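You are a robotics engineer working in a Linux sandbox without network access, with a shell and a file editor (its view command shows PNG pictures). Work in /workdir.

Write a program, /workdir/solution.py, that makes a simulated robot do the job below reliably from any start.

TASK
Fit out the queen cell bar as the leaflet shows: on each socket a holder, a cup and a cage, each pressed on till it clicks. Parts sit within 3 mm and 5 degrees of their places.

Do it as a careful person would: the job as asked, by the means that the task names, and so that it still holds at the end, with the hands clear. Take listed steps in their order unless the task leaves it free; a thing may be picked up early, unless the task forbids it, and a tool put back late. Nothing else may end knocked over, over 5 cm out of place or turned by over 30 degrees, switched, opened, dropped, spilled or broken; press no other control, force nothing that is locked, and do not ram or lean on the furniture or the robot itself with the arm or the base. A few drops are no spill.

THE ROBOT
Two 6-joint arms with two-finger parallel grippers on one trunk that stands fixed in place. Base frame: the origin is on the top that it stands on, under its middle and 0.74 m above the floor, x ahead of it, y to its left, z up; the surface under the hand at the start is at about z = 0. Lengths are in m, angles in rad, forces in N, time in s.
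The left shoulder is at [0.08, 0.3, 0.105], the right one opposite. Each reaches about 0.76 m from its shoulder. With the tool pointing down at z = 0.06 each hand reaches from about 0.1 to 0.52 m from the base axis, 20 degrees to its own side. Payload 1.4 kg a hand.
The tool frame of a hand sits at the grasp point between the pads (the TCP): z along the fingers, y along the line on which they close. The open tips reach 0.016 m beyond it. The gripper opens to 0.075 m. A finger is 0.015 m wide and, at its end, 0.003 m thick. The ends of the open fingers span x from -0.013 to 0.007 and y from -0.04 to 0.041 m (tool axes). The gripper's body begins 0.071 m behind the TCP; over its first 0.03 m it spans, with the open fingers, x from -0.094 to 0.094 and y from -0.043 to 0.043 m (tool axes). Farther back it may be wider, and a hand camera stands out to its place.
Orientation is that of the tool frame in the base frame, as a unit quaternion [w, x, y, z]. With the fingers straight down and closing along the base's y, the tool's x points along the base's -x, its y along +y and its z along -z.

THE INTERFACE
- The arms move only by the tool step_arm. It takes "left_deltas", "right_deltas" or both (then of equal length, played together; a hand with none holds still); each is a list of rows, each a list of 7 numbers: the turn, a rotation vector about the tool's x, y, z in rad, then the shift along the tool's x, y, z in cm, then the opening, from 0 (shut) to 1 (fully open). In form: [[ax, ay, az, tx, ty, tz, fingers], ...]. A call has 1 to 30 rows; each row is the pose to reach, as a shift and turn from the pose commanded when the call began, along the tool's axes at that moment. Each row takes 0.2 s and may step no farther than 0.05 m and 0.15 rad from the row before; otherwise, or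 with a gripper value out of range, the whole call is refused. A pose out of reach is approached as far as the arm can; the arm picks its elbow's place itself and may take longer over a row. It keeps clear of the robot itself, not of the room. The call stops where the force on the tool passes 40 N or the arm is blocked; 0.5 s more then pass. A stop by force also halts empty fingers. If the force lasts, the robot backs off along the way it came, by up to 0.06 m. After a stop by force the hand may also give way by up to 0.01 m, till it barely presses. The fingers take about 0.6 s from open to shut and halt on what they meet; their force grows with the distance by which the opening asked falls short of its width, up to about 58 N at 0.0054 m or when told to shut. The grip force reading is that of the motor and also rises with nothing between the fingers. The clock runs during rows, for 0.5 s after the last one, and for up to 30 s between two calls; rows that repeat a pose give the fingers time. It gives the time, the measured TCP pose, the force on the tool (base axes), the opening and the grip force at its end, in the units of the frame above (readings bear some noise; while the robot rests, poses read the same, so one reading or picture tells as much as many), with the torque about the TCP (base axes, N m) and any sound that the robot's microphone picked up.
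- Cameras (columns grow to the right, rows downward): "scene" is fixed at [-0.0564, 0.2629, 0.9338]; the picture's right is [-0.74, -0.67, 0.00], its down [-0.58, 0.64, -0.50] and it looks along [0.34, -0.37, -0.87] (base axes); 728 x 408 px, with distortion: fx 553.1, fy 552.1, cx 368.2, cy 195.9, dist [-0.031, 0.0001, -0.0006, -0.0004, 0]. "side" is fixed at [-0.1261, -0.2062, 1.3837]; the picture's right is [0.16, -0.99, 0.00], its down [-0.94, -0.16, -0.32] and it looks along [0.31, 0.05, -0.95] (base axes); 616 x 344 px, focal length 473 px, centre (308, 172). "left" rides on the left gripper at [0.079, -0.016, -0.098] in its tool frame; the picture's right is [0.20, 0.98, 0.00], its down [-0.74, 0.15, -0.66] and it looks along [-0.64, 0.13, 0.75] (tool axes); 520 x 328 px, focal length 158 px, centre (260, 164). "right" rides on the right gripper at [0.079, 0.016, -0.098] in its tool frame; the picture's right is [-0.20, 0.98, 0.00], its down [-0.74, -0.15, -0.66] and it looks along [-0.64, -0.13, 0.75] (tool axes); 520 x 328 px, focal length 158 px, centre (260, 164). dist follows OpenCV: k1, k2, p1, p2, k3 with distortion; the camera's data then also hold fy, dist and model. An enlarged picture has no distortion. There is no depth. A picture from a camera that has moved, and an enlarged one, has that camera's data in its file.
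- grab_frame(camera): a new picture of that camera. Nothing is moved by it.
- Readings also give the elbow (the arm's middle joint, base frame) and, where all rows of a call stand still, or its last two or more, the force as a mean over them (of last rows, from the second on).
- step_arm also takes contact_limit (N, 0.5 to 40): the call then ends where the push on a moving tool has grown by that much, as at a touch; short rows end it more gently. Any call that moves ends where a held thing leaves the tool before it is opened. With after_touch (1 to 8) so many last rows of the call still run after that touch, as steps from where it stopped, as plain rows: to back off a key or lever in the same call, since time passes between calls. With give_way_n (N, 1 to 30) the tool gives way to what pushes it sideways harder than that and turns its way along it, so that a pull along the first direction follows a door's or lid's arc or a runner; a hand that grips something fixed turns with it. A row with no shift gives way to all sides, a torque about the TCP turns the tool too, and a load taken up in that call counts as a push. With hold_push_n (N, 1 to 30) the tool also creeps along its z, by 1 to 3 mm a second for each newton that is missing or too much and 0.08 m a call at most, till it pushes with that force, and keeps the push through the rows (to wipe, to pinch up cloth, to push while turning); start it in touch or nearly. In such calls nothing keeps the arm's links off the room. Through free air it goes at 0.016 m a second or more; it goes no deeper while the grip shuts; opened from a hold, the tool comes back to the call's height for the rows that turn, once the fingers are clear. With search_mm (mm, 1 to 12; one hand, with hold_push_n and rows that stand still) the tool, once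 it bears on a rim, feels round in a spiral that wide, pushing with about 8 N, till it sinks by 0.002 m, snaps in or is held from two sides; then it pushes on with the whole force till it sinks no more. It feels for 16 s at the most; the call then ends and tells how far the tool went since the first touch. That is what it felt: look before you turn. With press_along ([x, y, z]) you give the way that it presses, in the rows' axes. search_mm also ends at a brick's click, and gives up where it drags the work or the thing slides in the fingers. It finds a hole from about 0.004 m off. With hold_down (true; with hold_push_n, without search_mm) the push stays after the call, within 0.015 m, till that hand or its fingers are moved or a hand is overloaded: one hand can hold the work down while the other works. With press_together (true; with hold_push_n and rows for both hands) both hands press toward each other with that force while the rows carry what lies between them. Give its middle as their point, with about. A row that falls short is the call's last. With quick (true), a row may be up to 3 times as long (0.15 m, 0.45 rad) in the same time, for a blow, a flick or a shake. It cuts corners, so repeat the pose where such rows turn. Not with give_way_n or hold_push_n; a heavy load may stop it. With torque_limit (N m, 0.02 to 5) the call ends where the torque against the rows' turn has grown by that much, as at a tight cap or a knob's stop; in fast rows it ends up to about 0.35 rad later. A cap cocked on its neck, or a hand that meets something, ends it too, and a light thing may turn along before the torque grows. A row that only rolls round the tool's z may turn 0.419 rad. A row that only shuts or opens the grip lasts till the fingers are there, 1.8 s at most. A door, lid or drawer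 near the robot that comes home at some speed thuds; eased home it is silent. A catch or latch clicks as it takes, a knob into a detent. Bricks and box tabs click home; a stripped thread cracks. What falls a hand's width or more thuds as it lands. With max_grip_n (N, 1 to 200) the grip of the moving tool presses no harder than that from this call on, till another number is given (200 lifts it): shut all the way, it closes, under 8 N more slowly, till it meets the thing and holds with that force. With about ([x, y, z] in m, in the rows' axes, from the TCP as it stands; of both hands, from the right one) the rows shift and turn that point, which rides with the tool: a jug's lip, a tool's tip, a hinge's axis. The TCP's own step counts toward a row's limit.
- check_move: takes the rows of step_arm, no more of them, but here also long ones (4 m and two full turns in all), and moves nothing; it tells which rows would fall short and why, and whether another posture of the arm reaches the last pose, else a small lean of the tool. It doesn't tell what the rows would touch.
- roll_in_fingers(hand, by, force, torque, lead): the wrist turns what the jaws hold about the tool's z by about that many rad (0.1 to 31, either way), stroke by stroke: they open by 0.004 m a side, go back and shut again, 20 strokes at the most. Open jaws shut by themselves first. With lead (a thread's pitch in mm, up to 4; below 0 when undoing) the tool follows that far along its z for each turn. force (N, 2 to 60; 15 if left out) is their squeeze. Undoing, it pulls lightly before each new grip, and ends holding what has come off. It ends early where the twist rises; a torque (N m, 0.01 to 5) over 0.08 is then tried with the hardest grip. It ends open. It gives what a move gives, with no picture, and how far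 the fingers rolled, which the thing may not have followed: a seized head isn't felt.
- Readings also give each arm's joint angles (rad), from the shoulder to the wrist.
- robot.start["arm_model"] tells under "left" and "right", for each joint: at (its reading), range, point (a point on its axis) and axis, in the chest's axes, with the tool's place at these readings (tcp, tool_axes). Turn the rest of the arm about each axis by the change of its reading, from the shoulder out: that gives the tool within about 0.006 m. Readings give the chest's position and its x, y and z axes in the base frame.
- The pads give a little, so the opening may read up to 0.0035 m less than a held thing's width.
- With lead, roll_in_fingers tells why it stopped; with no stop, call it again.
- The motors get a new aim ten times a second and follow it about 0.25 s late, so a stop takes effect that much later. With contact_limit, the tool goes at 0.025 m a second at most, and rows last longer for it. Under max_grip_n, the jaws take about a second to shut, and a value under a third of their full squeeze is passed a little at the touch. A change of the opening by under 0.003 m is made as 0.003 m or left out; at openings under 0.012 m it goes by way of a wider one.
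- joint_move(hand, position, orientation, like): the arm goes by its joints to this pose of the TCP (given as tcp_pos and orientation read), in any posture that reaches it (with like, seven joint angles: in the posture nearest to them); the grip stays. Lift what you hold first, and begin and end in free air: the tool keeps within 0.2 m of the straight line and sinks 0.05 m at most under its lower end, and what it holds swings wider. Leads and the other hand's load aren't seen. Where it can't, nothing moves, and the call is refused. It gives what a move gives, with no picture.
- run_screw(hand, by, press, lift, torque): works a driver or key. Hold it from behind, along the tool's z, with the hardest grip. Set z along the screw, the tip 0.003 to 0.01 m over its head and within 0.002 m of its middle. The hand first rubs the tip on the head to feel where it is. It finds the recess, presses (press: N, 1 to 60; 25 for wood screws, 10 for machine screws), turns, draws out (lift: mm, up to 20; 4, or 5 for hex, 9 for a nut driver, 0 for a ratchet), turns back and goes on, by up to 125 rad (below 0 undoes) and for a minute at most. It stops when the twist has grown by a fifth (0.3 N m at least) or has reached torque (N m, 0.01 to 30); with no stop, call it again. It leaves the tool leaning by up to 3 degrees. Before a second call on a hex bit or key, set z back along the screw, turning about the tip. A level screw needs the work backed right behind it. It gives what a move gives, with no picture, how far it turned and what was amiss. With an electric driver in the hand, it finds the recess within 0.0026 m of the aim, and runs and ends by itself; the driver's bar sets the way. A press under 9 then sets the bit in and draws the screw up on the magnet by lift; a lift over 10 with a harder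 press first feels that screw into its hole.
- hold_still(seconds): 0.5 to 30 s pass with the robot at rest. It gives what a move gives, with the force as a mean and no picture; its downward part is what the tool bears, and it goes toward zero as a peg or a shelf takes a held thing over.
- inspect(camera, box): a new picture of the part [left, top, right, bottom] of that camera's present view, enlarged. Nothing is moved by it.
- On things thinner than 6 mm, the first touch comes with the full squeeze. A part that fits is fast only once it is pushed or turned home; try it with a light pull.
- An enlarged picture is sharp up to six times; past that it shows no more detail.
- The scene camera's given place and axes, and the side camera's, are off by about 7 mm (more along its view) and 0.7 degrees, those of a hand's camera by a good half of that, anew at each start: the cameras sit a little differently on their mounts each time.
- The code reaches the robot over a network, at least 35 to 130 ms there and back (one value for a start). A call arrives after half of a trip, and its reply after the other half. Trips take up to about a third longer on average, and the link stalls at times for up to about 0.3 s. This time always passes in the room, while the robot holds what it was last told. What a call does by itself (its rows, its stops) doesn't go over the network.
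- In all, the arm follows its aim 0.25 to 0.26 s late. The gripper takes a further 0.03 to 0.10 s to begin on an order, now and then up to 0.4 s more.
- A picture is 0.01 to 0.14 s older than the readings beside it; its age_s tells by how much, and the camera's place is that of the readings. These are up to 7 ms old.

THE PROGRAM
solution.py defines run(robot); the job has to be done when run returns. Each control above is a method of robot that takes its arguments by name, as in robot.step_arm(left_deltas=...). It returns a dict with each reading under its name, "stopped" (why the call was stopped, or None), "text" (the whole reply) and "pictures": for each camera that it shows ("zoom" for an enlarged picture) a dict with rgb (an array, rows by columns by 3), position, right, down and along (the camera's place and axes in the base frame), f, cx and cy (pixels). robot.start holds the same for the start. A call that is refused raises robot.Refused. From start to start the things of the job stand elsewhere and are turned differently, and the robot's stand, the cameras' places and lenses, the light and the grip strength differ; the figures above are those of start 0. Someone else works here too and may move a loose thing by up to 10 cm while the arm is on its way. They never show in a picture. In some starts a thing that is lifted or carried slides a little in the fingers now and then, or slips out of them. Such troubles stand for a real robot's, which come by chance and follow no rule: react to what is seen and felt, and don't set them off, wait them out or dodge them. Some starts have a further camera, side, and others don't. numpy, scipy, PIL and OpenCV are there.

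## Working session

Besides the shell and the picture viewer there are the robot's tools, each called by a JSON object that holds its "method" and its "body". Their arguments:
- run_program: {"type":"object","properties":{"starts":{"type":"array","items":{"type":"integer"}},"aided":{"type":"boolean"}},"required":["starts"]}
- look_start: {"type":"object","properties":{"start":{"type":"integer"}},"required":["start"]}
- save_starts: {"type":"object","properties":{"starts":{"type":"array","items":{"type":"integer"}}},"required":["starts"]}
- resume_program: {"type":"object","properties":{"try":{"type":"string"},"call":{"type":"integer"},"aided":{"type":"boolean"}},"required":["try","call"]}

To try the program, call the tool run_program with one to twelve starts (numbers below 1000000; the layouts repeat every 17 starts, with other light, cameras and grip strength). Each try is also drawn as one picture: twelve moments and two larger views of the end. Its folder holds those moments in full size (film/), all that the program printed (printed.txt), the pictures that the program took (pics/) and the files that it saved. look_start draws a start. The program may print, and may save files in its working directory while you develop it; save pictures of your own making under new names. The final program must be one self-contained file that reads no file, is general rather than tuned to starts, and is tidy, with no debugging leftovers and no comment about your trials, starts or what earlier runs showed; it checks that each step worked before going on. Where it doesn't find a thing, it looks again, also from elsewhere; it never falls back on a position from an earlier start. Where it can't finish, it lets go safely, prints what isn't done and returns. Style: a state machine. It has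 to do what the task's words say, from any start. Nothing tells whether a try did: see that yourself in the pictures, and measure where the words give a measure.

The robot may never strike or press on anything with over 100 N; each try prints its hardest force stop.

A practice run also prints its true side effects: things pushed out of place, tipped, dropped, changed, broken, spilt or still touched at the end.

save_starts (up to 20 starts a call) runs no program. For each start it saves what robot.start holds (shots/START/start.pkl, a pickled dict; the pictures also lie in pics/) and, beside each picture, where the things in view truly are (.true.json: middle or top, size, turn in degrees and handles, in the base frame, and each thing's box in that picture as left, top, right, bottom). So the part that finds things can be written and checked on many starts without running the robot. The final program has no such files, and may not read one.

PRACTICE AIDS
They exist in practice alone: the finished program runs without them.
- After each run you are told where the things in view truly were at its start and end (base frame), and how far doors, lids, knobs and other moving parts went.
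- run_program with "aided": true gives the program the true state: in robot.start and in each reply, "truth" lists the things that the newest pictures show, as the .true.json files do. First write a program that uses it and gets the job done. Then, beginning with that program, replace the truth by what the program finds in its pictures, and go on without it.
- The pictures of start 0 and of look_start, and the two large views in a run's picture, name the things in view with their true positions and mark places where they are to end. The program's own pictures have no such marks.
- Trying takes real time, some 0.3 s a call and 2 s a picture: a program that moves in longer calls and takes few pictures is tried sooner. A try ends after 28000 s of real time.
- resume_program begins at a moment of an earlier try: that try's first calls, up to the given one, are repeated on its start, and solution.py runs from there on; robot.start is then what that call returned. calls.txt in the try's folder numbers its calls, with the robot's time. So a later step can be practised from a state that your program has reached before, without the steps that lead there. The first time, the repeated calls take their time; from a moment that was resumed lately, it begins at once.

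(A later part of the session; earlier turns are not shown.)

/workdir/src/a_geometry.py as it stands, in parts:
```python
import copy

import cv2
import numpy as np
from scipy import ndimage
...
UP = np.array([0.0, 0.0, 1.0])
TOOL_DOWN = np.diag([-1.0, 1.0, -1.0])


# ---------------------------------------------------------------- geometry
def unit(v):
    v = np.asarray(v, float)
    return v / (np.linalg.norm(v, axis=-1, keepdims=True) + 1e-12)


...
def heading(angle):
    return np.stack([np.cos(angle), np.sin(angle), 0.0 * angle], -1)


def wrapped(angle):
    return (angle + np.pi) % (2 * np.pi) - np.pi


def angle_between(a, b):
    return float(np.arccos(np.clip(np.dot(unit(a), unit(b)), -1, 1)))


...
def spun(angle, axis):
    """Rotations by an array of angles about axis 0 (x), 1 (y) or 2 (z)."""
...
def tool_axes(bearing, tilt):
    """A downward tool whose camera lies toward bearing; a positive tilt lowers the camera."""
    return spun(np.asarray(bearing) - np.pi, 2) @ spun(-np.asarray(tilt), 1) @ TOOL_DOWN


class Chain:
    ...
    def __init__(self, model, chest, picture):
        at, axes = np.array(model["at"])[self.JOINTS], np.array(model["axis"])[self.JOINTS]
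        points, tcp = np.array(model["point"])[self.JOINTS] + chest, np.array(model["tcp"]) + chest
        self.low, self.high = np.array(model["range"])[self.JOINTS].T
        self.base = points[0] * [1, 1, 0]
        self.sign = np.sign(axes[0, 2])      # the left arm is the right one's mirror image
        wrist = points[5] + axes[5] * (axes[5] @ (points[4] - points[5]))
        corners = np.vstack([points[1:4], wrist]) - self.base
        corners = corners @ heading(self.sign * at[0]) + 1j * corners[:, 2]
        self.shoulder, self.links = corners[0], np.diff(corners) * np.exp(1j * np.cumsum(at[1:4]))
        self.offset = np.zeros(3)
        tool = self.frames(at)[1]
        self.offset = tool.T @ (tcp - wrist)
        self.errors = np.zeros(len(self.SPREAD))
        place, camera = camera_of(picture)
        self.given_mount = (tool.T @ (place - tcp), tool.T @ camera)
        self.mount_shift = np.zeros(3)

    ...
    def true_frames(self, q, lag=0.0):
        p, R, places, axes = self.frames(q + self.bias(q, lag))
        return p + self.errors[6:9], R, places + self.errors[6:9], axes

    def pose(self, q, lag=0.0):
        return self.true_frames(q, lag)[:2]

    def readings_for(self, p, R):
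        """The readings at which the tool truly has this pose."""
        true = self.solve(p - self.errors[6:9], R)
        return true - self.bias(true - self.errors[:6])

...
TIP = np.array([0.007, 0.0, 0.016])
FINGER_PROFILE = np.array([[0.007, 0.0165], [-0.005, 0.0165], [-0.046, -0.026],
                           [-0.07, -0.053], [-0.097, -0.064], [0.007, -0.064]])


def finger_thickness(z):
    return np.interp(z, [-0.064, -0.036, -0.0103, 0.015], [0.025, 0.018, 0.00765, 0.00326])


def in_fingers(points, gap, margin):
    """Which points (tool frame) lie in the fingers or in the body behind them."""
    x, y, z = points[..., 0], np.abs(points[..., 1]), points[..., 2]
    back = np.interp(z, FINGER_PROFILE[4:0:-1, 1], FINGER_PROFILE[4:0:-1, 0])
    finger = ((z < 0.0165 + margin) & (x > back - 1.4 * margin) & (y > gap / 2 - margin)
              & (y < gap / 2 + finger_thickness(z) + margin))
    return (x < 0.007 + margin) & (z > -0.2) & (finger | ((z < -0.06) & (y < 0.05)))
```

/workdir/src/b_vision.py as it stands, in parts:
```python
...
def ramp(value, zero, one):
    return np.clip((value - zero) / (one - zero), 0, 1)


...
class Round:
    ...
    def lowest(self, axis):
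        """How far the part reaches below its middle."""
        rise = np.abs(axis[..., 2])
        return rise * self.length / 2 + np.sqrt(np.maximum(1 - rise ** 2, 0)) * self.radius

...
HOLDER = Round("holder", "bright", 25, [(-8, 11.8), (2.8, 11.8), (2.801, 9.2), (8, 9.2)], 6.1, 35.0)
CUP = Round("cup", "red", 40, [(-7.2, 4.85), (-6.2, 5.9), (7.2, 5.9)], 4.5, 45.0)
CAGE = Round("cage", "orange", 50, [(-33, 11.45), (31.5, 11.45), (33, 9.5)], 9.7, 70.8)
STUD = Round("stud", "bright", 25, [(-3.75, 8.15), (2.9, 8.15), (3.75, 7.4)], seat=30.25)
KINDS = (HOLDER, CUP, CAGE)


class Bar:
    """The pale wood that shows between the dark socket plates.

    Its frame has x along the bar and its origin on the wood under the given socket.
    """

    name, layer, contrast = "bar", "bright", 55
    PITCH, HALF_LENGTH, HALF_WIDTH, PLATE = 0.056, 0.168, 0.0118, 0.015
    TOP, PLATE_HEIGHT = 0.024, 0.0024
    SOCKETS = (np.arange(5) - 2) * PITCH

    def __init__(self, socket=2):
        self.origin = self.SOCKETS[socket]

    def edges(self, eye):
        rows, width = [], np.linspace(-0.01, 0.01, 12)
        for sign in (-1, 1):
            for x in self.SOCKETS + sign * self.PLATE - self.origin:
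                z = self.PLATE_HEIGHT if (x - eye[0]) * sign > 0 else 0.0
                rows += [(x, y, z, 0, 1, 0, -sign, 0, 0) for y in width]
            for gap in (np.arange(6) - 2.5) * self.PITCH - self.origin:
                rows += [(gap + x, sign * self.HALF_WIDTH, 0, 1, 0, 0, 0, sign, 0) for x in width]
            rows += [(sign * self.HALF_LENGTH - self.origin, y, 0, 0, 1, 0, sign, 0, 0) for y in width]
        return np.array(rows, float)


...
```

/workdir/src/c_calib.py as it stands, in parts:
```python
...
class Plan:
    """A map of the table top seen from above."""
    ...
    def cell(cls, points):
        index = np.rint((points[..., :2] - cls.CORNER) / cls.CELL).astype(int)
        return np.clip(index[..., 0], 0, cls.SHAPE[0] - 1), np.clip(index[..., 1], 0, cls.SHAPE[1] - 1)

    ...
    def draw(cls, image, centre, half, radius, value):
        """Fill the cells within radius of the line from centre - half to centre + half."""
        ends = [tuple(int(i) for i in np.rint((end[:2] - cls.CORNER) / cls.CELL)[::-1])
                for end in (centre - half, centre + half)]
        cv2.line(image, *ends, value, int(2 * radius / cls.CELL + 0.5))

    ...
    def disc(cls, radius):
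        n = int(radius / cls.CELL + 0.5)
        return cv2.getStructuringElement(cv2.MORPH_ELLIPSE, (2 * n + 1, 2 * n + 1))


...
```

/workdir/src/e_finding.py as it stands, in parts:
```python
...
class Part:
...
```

```bash
cd /workdir && cat > src/f_room.py <<'E'


# ---------------------------------------------------------------- the room

def hand_spheres(chain, gap, held=None):
    """The gripper, and the part that it holds, as rows of (x, y, z, radius) in the tool frame."""
    rows = []
    for z in (0.0145, 0.006, -0.004, -0.015, -0.028, -0.045):
        r = finger_thickness(z) / 2
        rows += [(x, side * (gap / 2 + r), z, r)
                 for x in np.linspace(0.007 - r, finger_back(z) + 1.4 * r, 3) for side in (-1, 1)]
    rows += [(x, y, -0.071, 0.010) for x in (0.0, -0.03, -0.06, -0.09) for y in (-0.036, 0.0, 0.036)]
    rows += [(x, y, -0.092, 0.018) for x in (-0.008, -0.08) for y in (-0.026, 0.026)]
    rows += [(-0.044, 0.0, z, 0.036) for z in (-0.105, -0.135, -0.165)]
    camera = np.array([0.087, np.sign(chain.given_mount[0][1]) * 0.017, -0.107])
    rows += [(*camera, 0.025), (0.05, camera[1] / 2, -0.115, 0.022), (0.015, 0.0, -0.115, 0.022)]
    if held:
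        ends = np.linspace(-1, 1, 4) * (held.kind.length / 2 - 0.7 * held.kind.radius)
        rows += [(*(held.centre + held.axis * end), held.kind.radius) for end in ends]
    return np.array(rows)


def cylinder(start, end, radius, overhang=0.0):
    return np.r_[(start + end) / 2, unit(end - start), np.linalg.norm(end - start) / 2 + overhang, radius]


def cylinder_distance(points, cylinders):
    """Signed distance from each point to the nearest of these cylinders."""
    if not len(cylinders):
        return np.ones(points.shape[:-1])
    cylinders, flat = np.array(cylinders, np.float32), points.reshape(-1, 3).astype(np.float32)
    centres, axes = cylinders[:, :3], cylinders[:, 3:6]
    along = axes @ flat.T - (centres * axes).sum(1)[:, None]
    square = (flat ** 2).sum(1) - 2 * centres @ flat.T + (centres ** 2).sum(1)[:, None]
    radial = np.sqrt(np.maximum(square - along ** 2, 0)) - cylinders[:, 7:]
    return corner_distance(radial, np.abs(along) - cylinders[:, 6:7]).min(0).reshape(points.shape[:-1])


def corner_distance(a, b):
    """Signed distance to a body from the distances to two of its faces that meet at right angles."""
    return np.sqrt(np.maximum(a, 0) ** 2 + np.maximum(b, 0) ** 2) + np.minimum(np.maximum(a, b), 0)


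class Room:
    """The bar with what is on it, the loose parts, and all else that the arms keep clear of."""

    LOW = 0.022        # height of the cradle and of other flat things
    LEAN = 1.9         # how steeply the leaflet rises behind its foot
    VOXEL = 0.01

    def __init__(self, arms):
        self.arms, self.loose = arms, []
        self.filled = np.zeros(len(Bar.SOCKETS), int)     # how many parts each socket bears

    def chart(self, free, bar):
        """Take the bar's place, and the obstacles from the cells that were seen to be table."""
        self.bar_axes = spun(np.arctan2(bar.axes[1, 0], bar.axes[0, 0]), 2)
        self.sockets = np.r_[bar.centre[:2], Bar.TOP] + np.outer(Bar.SOCKETS, self.bar_axes[:, 0])
        cells = Plan.points(0.0)
        off_bar = np.abs((cells - bar.centre) @ self.bar_axes)[..., :2] - Bar.CRADLE
        blocked = ((free < 0.5) & (off_bar.max(-1) > 0.006)).astype(np.uint8)
        for part in self.loose:
            Plan.draw(blocked, part.centre, part.axis * part.kind.length / 2, part.kind.radius + 0.008, 0)
        blocked = cv2.morphologyEx(blocked, cv2.MORPH_OPEN, Plan.disc(0.007))
        low = (blocked > 0) | (off_bar.max(-1) < 0)
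        self.low = (ndimage.distance_transform_edt(~low) - ndimage.distance_transform_edt(low)) * Plan.CELL

        # What is bulky is tall. Walls go on beside the robot; all else rises from its near edge.
        tall = cv2.morphologyEx(blocked, cv2.MORPH_OPEN, np.ones((33, 33))) > 0
        near = Plan.cell(np.array([0.26, 0.0]))[0]
        tall[:near] = tall[near]
        heights, height = np.zeros(Plan.SHAPE), tall[0] * 1.0
        for row in range(Plan.SHAPE[0]):
            heights[row] = height = (height + self.LEAN * Plan.CELL) * tall[row]
        stride = int(self.VOXEL / Plan.CELL + 0.5)
        heights = ndimage.maximum_filter(heights, (1, 21))[::stride, ::stride]
        self.tall = ndimage.distance_transform_edt(heights[..., None] <= np.arange(55) * self.VOXEL) * self.VOXEL

    def part_on(self, socket, kind):
        return Part(kind, self.sockets[socket] + UP * (kind.seat - Bar.TOP), UP)

    def fixtures(self, arm, socket):
        """The robot's own body, and the stacks on all sockets but the given one."""
        cylinders = [cylinder(np.array([-0.012, 0.0, 0.0]), np.array([-0.012, 0.0, 0.8]), 0.04)]
        for other in self.arms:
            cylinders.append(cylinder(other.chain.base, other.chain.base + UP * 0.15, 0.043))
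            if other is not arm:
                tcp, _, joints, _ = other.chain.true_frames(other.home)
                cylinders += [cylinder(joints[1], joints[2], 0.04, 0.03), cylinder(joints[2], joints[3], 0.045, 0.03),
                              cylinder(joints[3], tcp, 0.1, 0.02)]
        for k, count in enumerate(self.filled):
            top = ((STUD,) + KINDS)[count]
            if k != socket:
                cylinders.append(cylinder(self.sockets[k], self.part_on(k, top).centre + UP * top.length / 2, 0.0115))
        return cylinders

    def distances(self, points, fixtures, ignore=None):
        """From points to the firm things, and to the loose and the low ones."""
        voxels = np.moveaxis(points - np.r_[Plan.CORNER, 0], -1, 0) / self.VOXEL
        firm = ndimage.map_coordinates(self.tall, voxels, order=1, mode="nearest") - 0.008
        parts = [np.r_[part.centre, part.axis, part.kind.length / 2, part.kind.radius]
                 for part in self.loose if part is not ignore]
        low = corner_distance(self.low[Plan.cell(points)], points[..., 2] - self.LOW)
        return np.minimum(firm, cylinder_distance(points, fixtures)), np.minimum(low, cylinder_distance(points, parts))

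    def clearances(self, arm, postures, spheres, ignore=None, socket=None):
        """For each posture: the arm's distance to the table, to firm things and to loose ones."""
        fixtures, results = self.fixtures(arm, socket), [np.zeros((3, 0))]
        radii = np.r_[spheres[:, 3], 0.04, 0.04, 0.035, 0.035, 0.04]
        for first in range(0, len(postures), 100):
            p, R, joints, _ = arm.chain.true_frames(postures[first:first + 100])
            hand = p[:, None] + spheres[:, :3] @ R.swapaxes(1, 2)
            links = np.array([[0, 0, 1], [0, 1, 0], [1 / 3, 2 / 3, 0], [2 / 3, 1 / 3, 0], [1, 0, 0]]) @ joints[:, 2:5]
            points = np.concatenate([hand, links], 1)
            firm, loose = self.distances(points, fixtures, ignore)
            upper, offsets = (joints[:, 2] - joints[:, 1])[:, None], hand - joints[:, 1:2]
            share = np.clip((offsets * upper).sum(-1, keepdims=True) / (upper ** 2).sum(-1, keepdims=True), 0, 1)
            own = np.linalg.norm(offsets - share * upper, axis=-1) - 0.035
            firm[:, :len(spheres)] = np.minimum(firm[:, :len(spheres)], own)
            results.append((np.array([points[..., 2], firm, loose]) - radii).min(-1))
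        return np.hstack(results)

    def route(self, arm, goal, spheres):
        """Postures between which the arm goes straight by its joints to goal; None if there is no way."""
        ends = np.array([arm.q, goal])
        at_ends = self.clearances(arm, ends, spheres).min(0)
        weights = np.array([0.35, 0.35, 0.3, 0.2, 0.18, 0.09])     # m of travel for a rad

        def length(a, b):
            return np.linalg.norm((a - b) * weights, axis=-1)

        def safe(a, b, margin):
            steps = np.linspace(0, 1, int(length(a, b).max() / 0.015) + 3)[:, None, None]
            postures = (a + (b - a) * steps).reshape(-1, 6)
            needed = np.minimum((at_ends[:, None] - 0.004 + 0.25 * length(postures, ends[:, None])).min(0), margin)
            return (self.clearances(arm, postures, spheres).min(0) > needed).reshape(len(steps), -1).all(0)

        if safe(ends[:1], ends[1:], 0.022)[0]:
            return [goal]
        for margin, spread in ((0.022, 0.2), (0.015, 0.35), (0.008, 0.5)):
            stops = []
            for end in ends:
                near = end + RANDOM.normal(0, spread, (250, 6)) * [0.7, 1, 1, 1, 0.7, 1] * RANDOM.uniform(0.4, 1.4, (250, 1))
                near = near[arm.chain.slack(near) > 0.03]
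                room = self.clearances(arm, near, spheres).min(0)
                near = near[np.argsort(length(near, end) - 2.5 * np.minimum(room, 0.06))[:30]]
                stops.append(np.vstack([end, near[safe(end[None], near, margin)]]))
            a, b = np.repeat(stops[0], len(stops[1]), 0), np.tile(stops[1], (len(stops[0]), 1))
            order = np.argsort(length(ends[0], a) + length(a, b) + length(b, goal))
            for batch in (order[:10], order[10:40], RANDOM.permutation(order[40:])[:80]):
                good = batch[safe(a[batch], b[batch], margin)] if len(batch) else []
                if len(good):
                    return [a[good[0]], b[good[0]], goal]
        return None
E
cat > src/g_planner.py <<'E'


# ---------------------------------------------------------------- choosing picks and puts

BEARINGS = np.arange(24) * np.pi / 12
TILTS = np.radians([0, 15, -15, 30, -28, 44, -38])
TURNING_TILT = TILTS[5]      # a part taken like this is stood up by tilting the tool the other way
HOVER = 0.045


class Stance:
    """A pose of one arm's tool that is approached from straight above."""

    def __init__(self, arm, p, R, gap, cost, socket=None):
        self.arm, self.p, self.R, self.gap, self.cost, self.socket = arm, p, R, gap, cost, socket

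    @property
    def rise(self):
        return HOVER if self.socket is None else 0.03

    def hover(self):
        return self.arm.chain.readings_for(self.p + UP * self.rise, self.R)


def is_standing(axis):
    return np.abs(axis[..., 2]) > 0.8


def grasp_point(kind, centre, axis, R, gap, offset=0.0):
    """Where the TCP goes to take a part with the tool's axes at R.

    A lying part is taken offset from its middle, toward the camera.
    """
    x, y = R[..., 0], R[..., 1]
    down = unit(y * y[..., 2:] - UP)
    slope = (down * x).sum(-1)
    pad = np.interp(slope, [-0.57, 0, 0.57], [-0.004, 0.0005, 0.006])
    corner = np.maximum((0.007 - pad) * slope, (-0.005 - pad) * slope)
    lying = np.minimum(kind.radius - kind.tips[1], kind.radius - 0.0005 - (gap / 2 + 0.002) * np.abs(y[..., 2]))
    depth = np.where(is_standing(axis), kind.length / 2 - kind.tips[0], lying) - corner
    along = axis * (np.sign((axis * x).sum(-1)) * offset * ~is_standing(axis))[..., None]
    return centre + along + down * depth[..., None] - x * pad[..., None] - R[..., 2] * 0.0165


def in_tool(part, p, R):
    """A part as it lies in the frame of a tool at this pose."""
    return Part(part.kind, R.T @ (part.centre - p), R.T @ part.axis)


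def tilt_for(held, pitch):
    """The tool's tilt at which a held part leans by pitch from upright toward the camera."""
    return wrapped(pitch - np.arctan2(held.axis[0], -held.axis[2]))


class Planner:
    """Finds the cheapest next move for one kind of part, in the room as it is now.

    A part goes onto its socket from a standing start, so one that lies is first stood up on a
    free spot; one that can't be stood up as it lies is first laid down another way.
    """

    STEP = 3.0       # what one more pick and put costs

    def __init__(self, room, kind, shunned):
        self.room, self.kind, self.shunned = room, kind, shunned
        self.gap = 2 * kind.radius + 0.012
        self.sockets = np.flatnonzero(room.filled == KINDS.index(kind))
        grid = np.mgrid[0.11:0.48:0.028, -0.62:0.62:0.028, 0.008:0.009].reshape(3, -1).T
        space = np.minimum(*room.distances(grid, room.fixtures(room.arms[0], None)))
        self.spots = grid[space > 0.022 + kind.length / 3] * [1, 1, 0]
        self.detour = 2.0 * np.linalg.norm(self.spots[:, None] - room.sockets[self.sockets], axis=-1).min(1)

    def rate(self, arm, p, R, gap, rise=HOVER, ignore=None, socket=None):
        """The cost of each of these poses, from what it comes near; infinite where it can't be taken."""
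        postures = arm.chain.readings_for(np.array([p, p + UP * rise]), R)
        slack = arm.chain.slack(postures).min(0)
        cost, reached = np.full(len(p), np.inf), slack > 0.035
        spheres = hand_spheres(arm.chain, gap)
        table, firm, loose = self.room.clearances(arm, postures[0, reached], spheres, ignore, socket)
        cost[reached] = (ramp(slack[reached], 0.2, 0.03) + 1.5 * ramp(firm, 0.02, 0) + ramp(loose, 0.007, 0)
                         + 8 * ramp(loose, 0, -0.006) + np.where((table > -0.001) & (firm > 0) & (loose > -0.008), 0, np.inf))
        for other, posture in self.shunned:
            if other is arm:
                cost[reached] += 3 * np.exp(-((postures[1, reached] - posture) ** 2).sum(1) / 0.2 ** 2)
        return cost

    def insertion(self, arm, held):
        """The best way to press a held part onto a socket."""
        tilt, best = tilt_for(held, 0.0), Stance(arm, None, None, None, np.inf)
        if not TILTS.min() - 0.1 < tilt < TILTS.max() or abs(held.axis[1]) > 0.1:
            return best
        R = tool_axes(BEARINGS, tilt)
        view = 0.6 * np.abs(heading(BEARINGS) @ self.room.bar_axes[:, 0])
        for socket in self.sockets:
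            p = self.room.part_on(socket, self.kind).centre - R @ held.centre
            cost = self.rate(arm, p, R, self.gap, 0.03, socket=socket) + view + 12 * max(abs(tilt) - 0.07, 0)
            if cost.min() < best.cost:
                best = Stance(arm, p[cost.argmin()], R[cost.argmin()], self.gap, cost.min(), socket)
        return best

    def usual_grip(self, axis, tilt):
        part, R = Part(self.kind, np.zeros(3), axis), tool_axes(0.0, tilt)
        return in_tool(part, grasp_point(self.kind, part.centre, axis, R, self.gap, self.kind.offsets[0]), R)

    def over_spots(self, arm, held, tilt, spots):
        """Poses, by spot and bearing, in which a held part rests on the table; and their costs."""
        R = tool_axes(BEARINGS, tilt)
        p = spots[:, None] + UP * self.kind.lowest(R[0] @ held.axis) - R @ held.centre
        spheres = hand_spheres(arm.chain, self.gap)
        short = max(0.0, (spheres[:, 3] - spheres[:, :3] @ R[0, 2]).max() - p[0, 0, 2])
        p[..., 2] += short
        cost = self.rate(arm, p.reshape(-1, 3), np.tile(R, (len(spots), 1, 1)), self.gap).reshape(p.shape[:2])
        return p, R, cost + (150 * short if short < 0.007 else np.inf)

    @cached_property
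    def from_standing(self):
        """What it costs to fit a part that stands on each spot."""
        costs = []
        for arm in self.room.arms:
            grips = [self.usual_grip(UP, tilt) for tilt in TILTS]
            fits = np.array([self.insertion(arm, grip).cost for grip in grips])
            picks = {k: self.over_spots(arm, grips[k], TILTS[k], self.spots)[2].min(1) + abs(TILTS[k])
                     for k in np.argsort(fits)[:1 if fits[0] < 2 else 3] if fits[k] < np.inf}
            if picks:
                costs.append(np.min([pick + fits[k] for k, pick in picks.items()], 0))
                if 0 not in picks:
                    costs.append(self.over_spots(arm, grips[0], 0.0, self.spots)[2].min(1) + self.STEP + costs[-1].min())
        return np.min(costs + [np.full(len(self.spots), np.inf)], 0) + self.detour

    @cached_property
    def from_lying(self):
        """The same for a part that lies on each spot with its top toward each bearing."""
        grip = self.usual_grip(heading(0.0), TURNING_TILT)
        return np.min([self.over_spots(arm, grip, TURNING_TILT, self.spots)[2] + TURNING_TILT
                       + self.standing_up(arm, grip).cost for arm in self.room.arms], 0) + self.detour[:, None]

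    def best_spot(self, arm, held, tilt, ahead):
        """The best put on the table at this tilt, given the cost ahead by spot and bearing."""
        best = Stance(arm, None, None, self.gap, np.inf)
        order = np.argsort(ahead.min(1))
        for first in range(0, len(order), 30):
            spots = order[first:first + 30]
            if ahead[spots[0]].min() + self.STEP + 0.3 >= best.cost:
                break
            p, R, cost = self.over_spots(arm, held, tilt, self.spots[spots])
            cost += ahead[spots] + self.STEP
            spot, bearing = np.unravel_index(cost.argmin(), cost.shape)
            if cost.min() < best.cost:
                best = Stance(arm, p[spot, bearing], R[bearing], self.gap, cost.min())
        return best

    def standing_tilt(self, held):
        """The tilt at which to stand a held part on the table, and how far from upright it is then."""
        tilt = np.clip(tilt_for(held, 0.0), self.kind.least_tilt, TURNING_TILT)
        return tilt, angle_between(tool_axes(0.0, tilt) @ held.axis, UP)

    def standing_up(self, arm, held):
        tilt, lean = self.standing_tilt(held)
        if lean > self.kind.most_lean:
            return Stance(arm, None, None, None, np.inf)
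        return self.best_spot(arm, held, tilt, self.from_standing[:, None] + 3 * lean)

    def laying_down(self, arm, held):
        tilts = np.radians(np.arange(-38, 45, 2))
        slopes = np.abs((tool_axes(0.0, tilts) @ held.axis)[:, 2])
        k = np.argmin(slopes + 0.02 * np.abs(tilts))
        if slopes[k] > 0.45:
            return Stance(arm, None, None, None, np.inf)
        axis = tool_axes(0.0, tilts[k]) @ held.axis
        turn = int(np.rint(np.arctan2(axis[1], axis[0]) / BEARINGS[1]))
        return self.best_spot(arm, held, tilts[k], np.roll(self.from_lying, -turn, 1))

    def put(self, arm, held, may_insert=True):
        """The best place for a held part; its cost includes all that is still to do with the part."""
        best = self.insertion(arm, held) if may_insert else Stance(arm, None, None, None, np.inf)
        for steps, way in enumerate((self.standing_up, self.laying_down), 1):
            if best.cost > steps * self.STEP and len(self.spots):
                best = min(best, way(arm, held), key=lambda stance: stance.cost)
        return best

    def grasps(self, arm, part):
        """The ways in which an arm can take a part, the cheapest for each way of holding it."""
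        kind, toward = self.kind, np.arctan2(part.axis[1], part.axis[0])
        if is_standing(part.axis):
            families = [(BEARINGS, 2 * kind.radius, 0.0, 0.0, [0.0])]
        else:
            leans = np.radians([0, 10, -10, 18, -18])
            families = [([toward + turn], 2 * kind.radius, offset, 0.6 * (k > 0), leans)
                        for turn in (0, np.pi) for k, offset in enumerate(kind.offsets)]
            if kind is CUP:
                families.append(([toward + np.pi / 2, toward - np.pi / 2], kind.length, 0.0, 1.5, [0.0]))
        stances = []
        for bearings, width, offset, extra, leans in families:
            bearing, lean, tilt = (a.ravel() for a in np.meshgrid(bearings, leans, TILTS))
            R = Rotation.from_rotvec(np.outer(lean, part.axis)).as_matrix() @ tool_axes(bearing, tilt)
            for gap, narrow in ((width + 0.012, 0.0), (width + 0.006, 0.7)):
                p = grasp_point(kind, part.centre, part.axis, R, gap, offset * np.where((tilt > 0.6) | (kind is CAGE), 1, 0))
                cost = self.rate(arm, p, R, gap, ignore=part) + np.maximum(tilt, -2 * tilt) + 4 * np.abs(lean)
                for k in np.arange(len(TILTS)) + len(TILTS) * cost.reshape(-1, len(TILTS)).argmin(0):
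                    if cost[k] < np.inf:
                        stances.append(Stance(arm, p[k], R[k], gap, cost[k] + extra + narrow))
        return stances

    def least_ahead(self, held):
        """A lower bound on what put() costs."""
        tilt, lean = self.standing_tilt(held)
        if lean > self.kind.most_lean:
            return 2 * self.STEP + 1.2
        return min(12 * max(abs(tilt) + lean - 0.07, 0), self.STEP + 0.3 + 3 * lean)

    def pick(self, active):
        """(part, stance) of the best pick, or None; the arm that is out already is preferred."""
        options = []
        for part in self.room.loose:
            for arm in self.room.arms if part.kind is self.kind else ():
                for stance in self.grasps(arm, part):
                    stance.cost += 0.5 * (arm is not active) + np.linalg.norm(stance.p - arm.pose()[0])
                    held = in_tool(part, stance.p, stance.R)
                    options.append((stance.cost + self.least_ahead(held), part, stance, held))
        best, least, known = None, np.inf, {}
        for bound, part, stance, held in sorted(options, key=lambda option: option[0]):
            if bound + 0.5 > least:
                break
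            key = (stance.arm.side, *np.rint(held.axis * 8), np.rint(held.centre @ held.axis / 0.008))
            if key not in known:
                known[key] = self.put(stance.arm, held).cost
            if stance.cost + known[key] < least:
                best, least = (part, stance), stance.cost + known[key]
        return best
E
python3 - <<'E'
s=open('/workdir/src/a_geometry.py').read()
s=s.replace("import copy\n\n","import copy\nfrom functools import cached_property\n\n")
s=s.replace("TOOL_DOWN = np.diag([-1.0, 1.0, -1.0])\n","TOOL_DOWN = np.diag([-1.0, 1.0, -1.0])\nRANDOM = np.random.default_rng(1)\n")
s=s.replace('''FINGER_PROFILE = np.array([[0.007, 0.0165], [-0.005, 0.0165], [-0.046, -0.026],
                           [-0.07, -0.053], [-0.097, -0.064], [0.007, -0.064]])
''','''

def finger_back(z):
    return np.interp(z, [-0.064, -0.053, -0.026, 0.0165], [-0.097, -0.07, -0.046, -0.005])
''')
s=s.replace('''    back = np.interp(z, FINGER_PROFILE[4:0:-1, 1], FINGER_PROFILE[4:0:-1, 0])
''','').replace("(x > back - 1.4 * margin)","(x > finger_back(z) - 1.4 * margin)")
s=s.replace('''        self.base = points[0] * [1, 1, 0]
''','''        self.low[2] = 0.45                   # the elbow stays bent
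        self.base = points[0] * [1, 1, 0]
''')
open('/workdir/src/a_geometry.py','w').write(s)
s=open('/workdir/src/b_vision.py').read()
s=s.replace('''    TOP, PLATE_HEIGHT = 0.024, 0.0024
''','''    TOP, PLATE_HEIGHT = 0.024, 0.0024
    CRADLE = np.array([0.2, 0.03])       # half its length and width
''')
s=s.replace('''KINDS = (HOLDER, CUP, CAGE)
''','''KINDS = (HOLDER, CUP, CAGE)
for _k, _t, _o, _l, _m, _f, _e in ((HOLDER, (0.0022, 0.003), (0.002,), -38, 15, 45, 0.007), (CUP, (0.0075, 0.0007), (0.0035,), -38, 15, 25, 0.0052),
                           (CAGE, (0.048, 0.0045), (0.008, 0.022, -0.022), -52, 5, 35, 0.0052)):
    _k.tips, _k.offsets, _k.least_tilt, _k.most_lean, _k.squeeze, _k.entry = _t, _o, np.radians(_l), np.radians(_m), _f, _e
''')
open('/workdir/src/b_vision.py','w').write(s)
E
cat exp/e3.py exp/e4.py; cat build.py; sed -n 1,60p runs/011_start0/log.txt | cut -c1-170
```

```text
def run(robot):
    d=load('/workdir/runs/008_start0/state.pkl',robot);a=d['arms']['right'];rng=np.random.default_rng(0);L=[];D=[]
    fr=Arm.FRICTION
    for p,R in(([.3,-.25,.13],toolR(180,0)),([.24,-.1,.15],toolR(20,-45))):
        goto(a,p,R,2);base=a.q.copy()
        for i in range(40):
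            dq=rng.choice([-1,1],6)*rng.choice([0,.002,.004,.007,.012,.025],6);dq=np.where(np.abs(a.q-base)>.03,-np.abs(dq)*np.sign(a.q-base),dq)
            q0,aim0=a.q.copy(),a.aim.copy()
            a.command(np.where(dq!=0,q0+dq+np.sign(dq)*fr,q0+.6*(aim0-q0)));q1=a.q.copy();a.rest();q2=a.q.copy();a.rest(1.);L.append((q0,aim0,dq,a.aim.copy(),q1,q2,a.q.copy()))
        for i in range(10):
            goal=base+rng.uniform(-.01,.01,6);a.command(goal);p0,R0,_,_=a.chain.frames(goal);rows=[]
            for k in range(14):
                p1,R1,_,_=a.chain.frames(goal+(-1)**k*(fr+.010-.0012*k));rows+=[np.r_[rotvec(R0.T@R1),R0.T@(p1-p0)*100,a.opening].tolist()]*2
            a.rows(rows+[[0]*6+[a.opening]]);D.append((goal,a.q.copy()))
    K=np.array([80,80,80,10,10,10.])
    for p,R in(([.33,-.42,.0],toolR(250,0)),([.33,-.42,.0],toolR(30,-30)),([.33,-.42,.0],toolR(270,30))):
        p=np.array([.30,-.46,0]);goto(a,p+UP*.1,R,1);goto(a,p+UP*.03,R,1);goto(a,p+UP*.008,R,1);q0=a.q.copy();aim0=a.aim.copy();J=a.chain.jacobian(q0)
        for F in(2,4,7,10,13,16,10,3):
            a.command(aim0+J[:3].T@[0,0,-F]/K);a.rest();state(a,'F%d'%F)
        goto(a,p+UP*.1,R,1)
    a.go(a.home,rounds=1)
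    save('state.pkl',dict(arms=d['arms'],L=L,D=D,log=LOG))
def run(robot):
    d=load('/workdir/runs/008_start0/state.pkl',robot);a=d['arms']['right']
    try:
        h=pick(a,HOLDER,np.array([.305,-.027,.006]),UP,toolR(200,0),np.array([0,0,.0105]),30,.042)
        S,A=np.array([.225,-.1774,.0225]),rot([0,0,np.pi/2])
        S,A=insert(a,HOLDER,h,2,S,A,toolR(180,0),[STUD],np.array([.235,-.18,.04]),.0075)
        c,ax=np.array([.395,-.277,.005]),unit([-.66,.75,0]);R=toolR(131.4,43)
        goto(a,[.35,-.25,.12],toolR(160,10),1)
        ct=R.T@(-ax*.0035+UP*.0045)+[.007,0,.0165]
        h=pick(a,CUP,c,ax,R,ct,12,.03)
        goto(a,[.3,-.5,.13],toolR(100,0),1)
        c=standup(a,CUP,h,[.28,-.6,0],toolR(45,-41),np.array([.29,-.6,0]))
        goto(a,[.28,-.58,.12],toolR(126,0),1)
        h=pick(a,CUP,c,UP,toolR(126,0),np.array([0,0,.0165]),15,.03)
        goto(a,[.28,-.4,.13],toolR(160,0),1)
        S,A=insert(a,CUP,h,2,S,A,toolR(180,0),[STUD,HOLDER],np.array([.235,-.18,.05]),.0055)
        goto(a,[.28,-.2,.13],toolR(190,0),1)
        c,ax=np.array([.31,-.212,.01]),unit([.96,.29,0])
        h=pick(a,CAGE,c,ax,toolR(196.8,0),np.array([0,0,.009]),20,.042)
        goto(a,[.28,-.45,.13],toolR(200,0),1);R=toolR(216,0);c=np.array([.28,-.6,.0115])
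        goto(a,c+UP*.07-R@h[0],R,1);a.place(h[0],c+UP*.006,R);lower(a,h[0],.02);a.command(a.q);p,R=a.pose();c,ax=p+R@h[0],unit(R@h[1]*[1,1,0])
        a.fingers(.04);goto(a,p+UP*.09,R,1);P('laid',truth(a,CAGE,c));a.rest(3);P('laid',truth(a,CAGE,c))
        goto(a,[.28,-.6,.14],toolR(126,0),1)
        R=toolR(np.degrees(np.arctan2(ax[1],ax[0])),45);ct=R.T@(-ax*.012+UP*.007)+[.007,0,.0165]
        h=pick(a,CAGE,c,ax,R,ct,20,.042)
        goto(a,[.28,-.6,.15],toolR(40,0),1)
        c=standup(a,CAGE,h,[.28,-.6,0],toolR(45,-45),np.array([.29,-.6,0.03]))
        goto(a,[.28,-.58,.17],toolR(126,0),1)
        h=pick(a,CAGE,c,UP,toolR(126,0),np.array([0,0,.025]),25,.042)
        goto(a,[.28,-.4,.17],toolR(160,0),1)
        S,A=insert(a,CAGE,h,2,S,A,toolR(180,0),[STUD,HOLDER],np.array([.235,-.18,.07]),.0052)
    finally: save('state.pkl',dict(arms=d['arms'],pics=PICS,log=LOG))
import glob,sys
def source(extra=''):
    return ''.join(open(f).read() for f in sorted(glob.glob('/workdir/src/*.py')))+extra
if __name__=='__main__':
    open('/workdir/solution.py','w').write(source(''.join(open(f).read() for f in sys.argv[1:])))
pick0.030 find holder 0.86 0.77 [305.59 -27.34   3.  ] [-0.   -0.01  1.  ]
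 in tool [-1.48 -0.25 44.66] want [ 0.   0.  10.5]
pick0.012 find holder 0.82 0.83 [305.63 -26.94   2.95] [ 0.   -0.01  1.  ]
 in tool [ 0.77  0.54 23.89] want [ 0.   0.  10.5]
pick0.000 find holder 0.81 0.84 [305.37 -26.68   2.74] [-0.   -0.01  1.  ]
 in tool [-0.11  0.29 14.37] want [ 0.   0.  10.5]
grip 0.0226 27.9 []
lift inhand 0.63 0.68 [-0.19 -0.71 14.95] gamma -0.6 side -0.3 gap 0.0226
al0.025 inhand 0.60 0.72 [ 0.04 -0.59 14.48] gamma -0.5 side -0.1 gap 0.0226
al0.025 bar 0.77 1.00 [ 225.27 -176.5    22.86] [ 0.39 -0.04  0.31]
 foot rel seat [-0.7  -1.4  25.99] tilt 0.4
al0.013 inhand 0.56 0.69 [ 0.12 -0.58 14.33] gamma -0.5 side -0.1 gap 0.0226
al0.013 bar 0.73 0.99 [ 224.95 -176.21   22.26] [ 0.04 -0.24  0.03]
 foot rel seat [-0.5  -0.94 13.02] tilt 0.8
al0.009 inhand 0.61 0.72 [ 0.15 -0.58 14.3 ] gamma -0.4 side -0.0 gap 0.0226
al0.009 bar 0.74 1.00 [ 225.19 -176.43   23.1 ] [ 0.07 -0.16  0.04]
 foot rel seat [-0.68 -0.06  9.37] tilt 1.5
al0.009 inhand 0.59 0.70 [ 0.17 -0.58 14.28] gamma -0.4 side -0.1 gap 0.0226
al0.009 bar 0.70 1.00 [ 225.41 -176.69   22.28] [-0.18  0.07  0.04]
 foot rel seat [-0.53  0.29 10.42] tilt 1.0
hover (array([ 233., -179.,   47.]), 1)
 lower 2 [ 0.27 -0.03 -1.22] [0.2, -0.7, 2.2] 0
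 lower 4 [ 0.85  0.08 -3.06] [0.4, -0.5, 2.9] 0
 lower 6 [ 0.74  0.34 -4.83] [0.0, 0.2, 4.1] 0
 lower 8 [ 0.72  0.24 -5.71] [0.7, 0.3, 4.9] 0
 lower 10 [ 1.04 -0.23 -6.53] [0.6, 0.8, 5.4] 0
lowered (array([ 234., -180.,   41.]), 3)
F 4 [ 0.42 -0.42 -0.45] [-0.13 -0.01 -0.06] [0.4, -0.1, 4.9] 0 (array([ 234., -180.,   41.]), 3)
F 7 [-0.21 -1.01 -1.37] [-0.28  0.03 -0.  ] [1.2, -0.1, 8.2] 0 (array([ 234., -180.,   40.]), 3)
F 10 [ 0.64 -0.73 -2.05] [-0.21 -0.09 -0.06] [0.7, 0.2, 11.5] 0 (array([ 234., -180.,   39.]), 3)
F 13 [ 0.79 -0.86 -3.36] [-0.32 -0.02 -0.06] [0.7, -0.2, 14.0] 0 (array([ 234., -180.,   38.]), 3)
F 16 [ 0.44 -1.54 -6.21] [-0.32 -0.02 -0.17] [0.8, 1.1, 17.4] 1 (array([ 234., -180.,   35.]), 3)
F 20 [ 0.23 -0.87 -6.48] [-0.29 -0.07 -0.11] [1.3, -0.5, 23.2] 1 (array([ 234., -180.,   35.]), 3)
pressed inhand 0.61 0.68 [ 0.05 -0.64 14.36] gamma 2.4 side 0.5 gap 0.0226
released (array([ 234., -179.,   36.]), 2)
pick0.030 find cup 0.80 0.95 [ 396.09 -275.74    6.29] [-0.65  0.76  0.  ]
 in tool [19.65  2.47 35.64] want [ 1.37 -0.   15.6 ]
pick0.012 find cup 0.67 0.93 [ 395.98 -274.95    4.63] [-0.65  0.76  0.  ]
 in tool [11.69 -1.07 25.49] want [ 1.37 -0.   15.6 ]
pick0.000 find cup 0.63 0.94 [ 395.96 -275.59    3.78] [-0.65  0.76 -0.  ]
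 in tool [ 1.6  -0.56 15.58] want [ 1.37 -0.   15.6 ]
grip 0.0111 18.5 []
lift inhand 0.40 1.00 [ 1.58  0.07 15.28] gamma 45.6 side 0.5 gap 0.0111
turned inhand 0.67 0.92 [ 1.02 -0.01 17.36] gamma 46.6 side -0.4 gap 0.0111
tilt 5.646910976515761
 lower 2 [ 0.15 -0.41 -0.21] [-0.3, -0.1, 2.4] 1
 lower 4 [-0.55 -0.48 -1.91] [0.2, 0.1, 3.3] 1
 lower 6 [ 0.07 -0.11 -3.77] [-1.2, 0.0, 4.8] 1
 lower 8 [ 0.07 -0.11 -3.77] [0.2, 0.0, 5.3] 1
down (array([ 287., -602.,   10.]), 4)
open (array([ 287., -602.,    7.]), 0)
left (array([ 287., -602.,    7.]), 0)
pick0.030 find cup 0.78 0.77 [ 277.25 -599.18    8.52] [0.01 0.01 1.  ]
 in tool [ 1.37 -2.58 48.21] want [ 0.   0.  16.5]
pick0.012 find cup 0.59 0.74 [ 277.4  -599.66    6.91] [0.01 0.01 1.  ]
 in tool [-2.04 -0.97 30.44] want [ 0.   0.  16.5]
pick0.000 find cup 0.48 0.66 [ 278.23 -599.41    6.  ] [0. 0. 1.]
 in tool [-1.57 -0.07 17.41] want [ 0.   0.  16.5]
grip 0.0111 15.7 []
lift inhand 0.68 1.00 [-1.96  0.07 17.71] gamma -0.5 side 0.1 gap 0.0111
```

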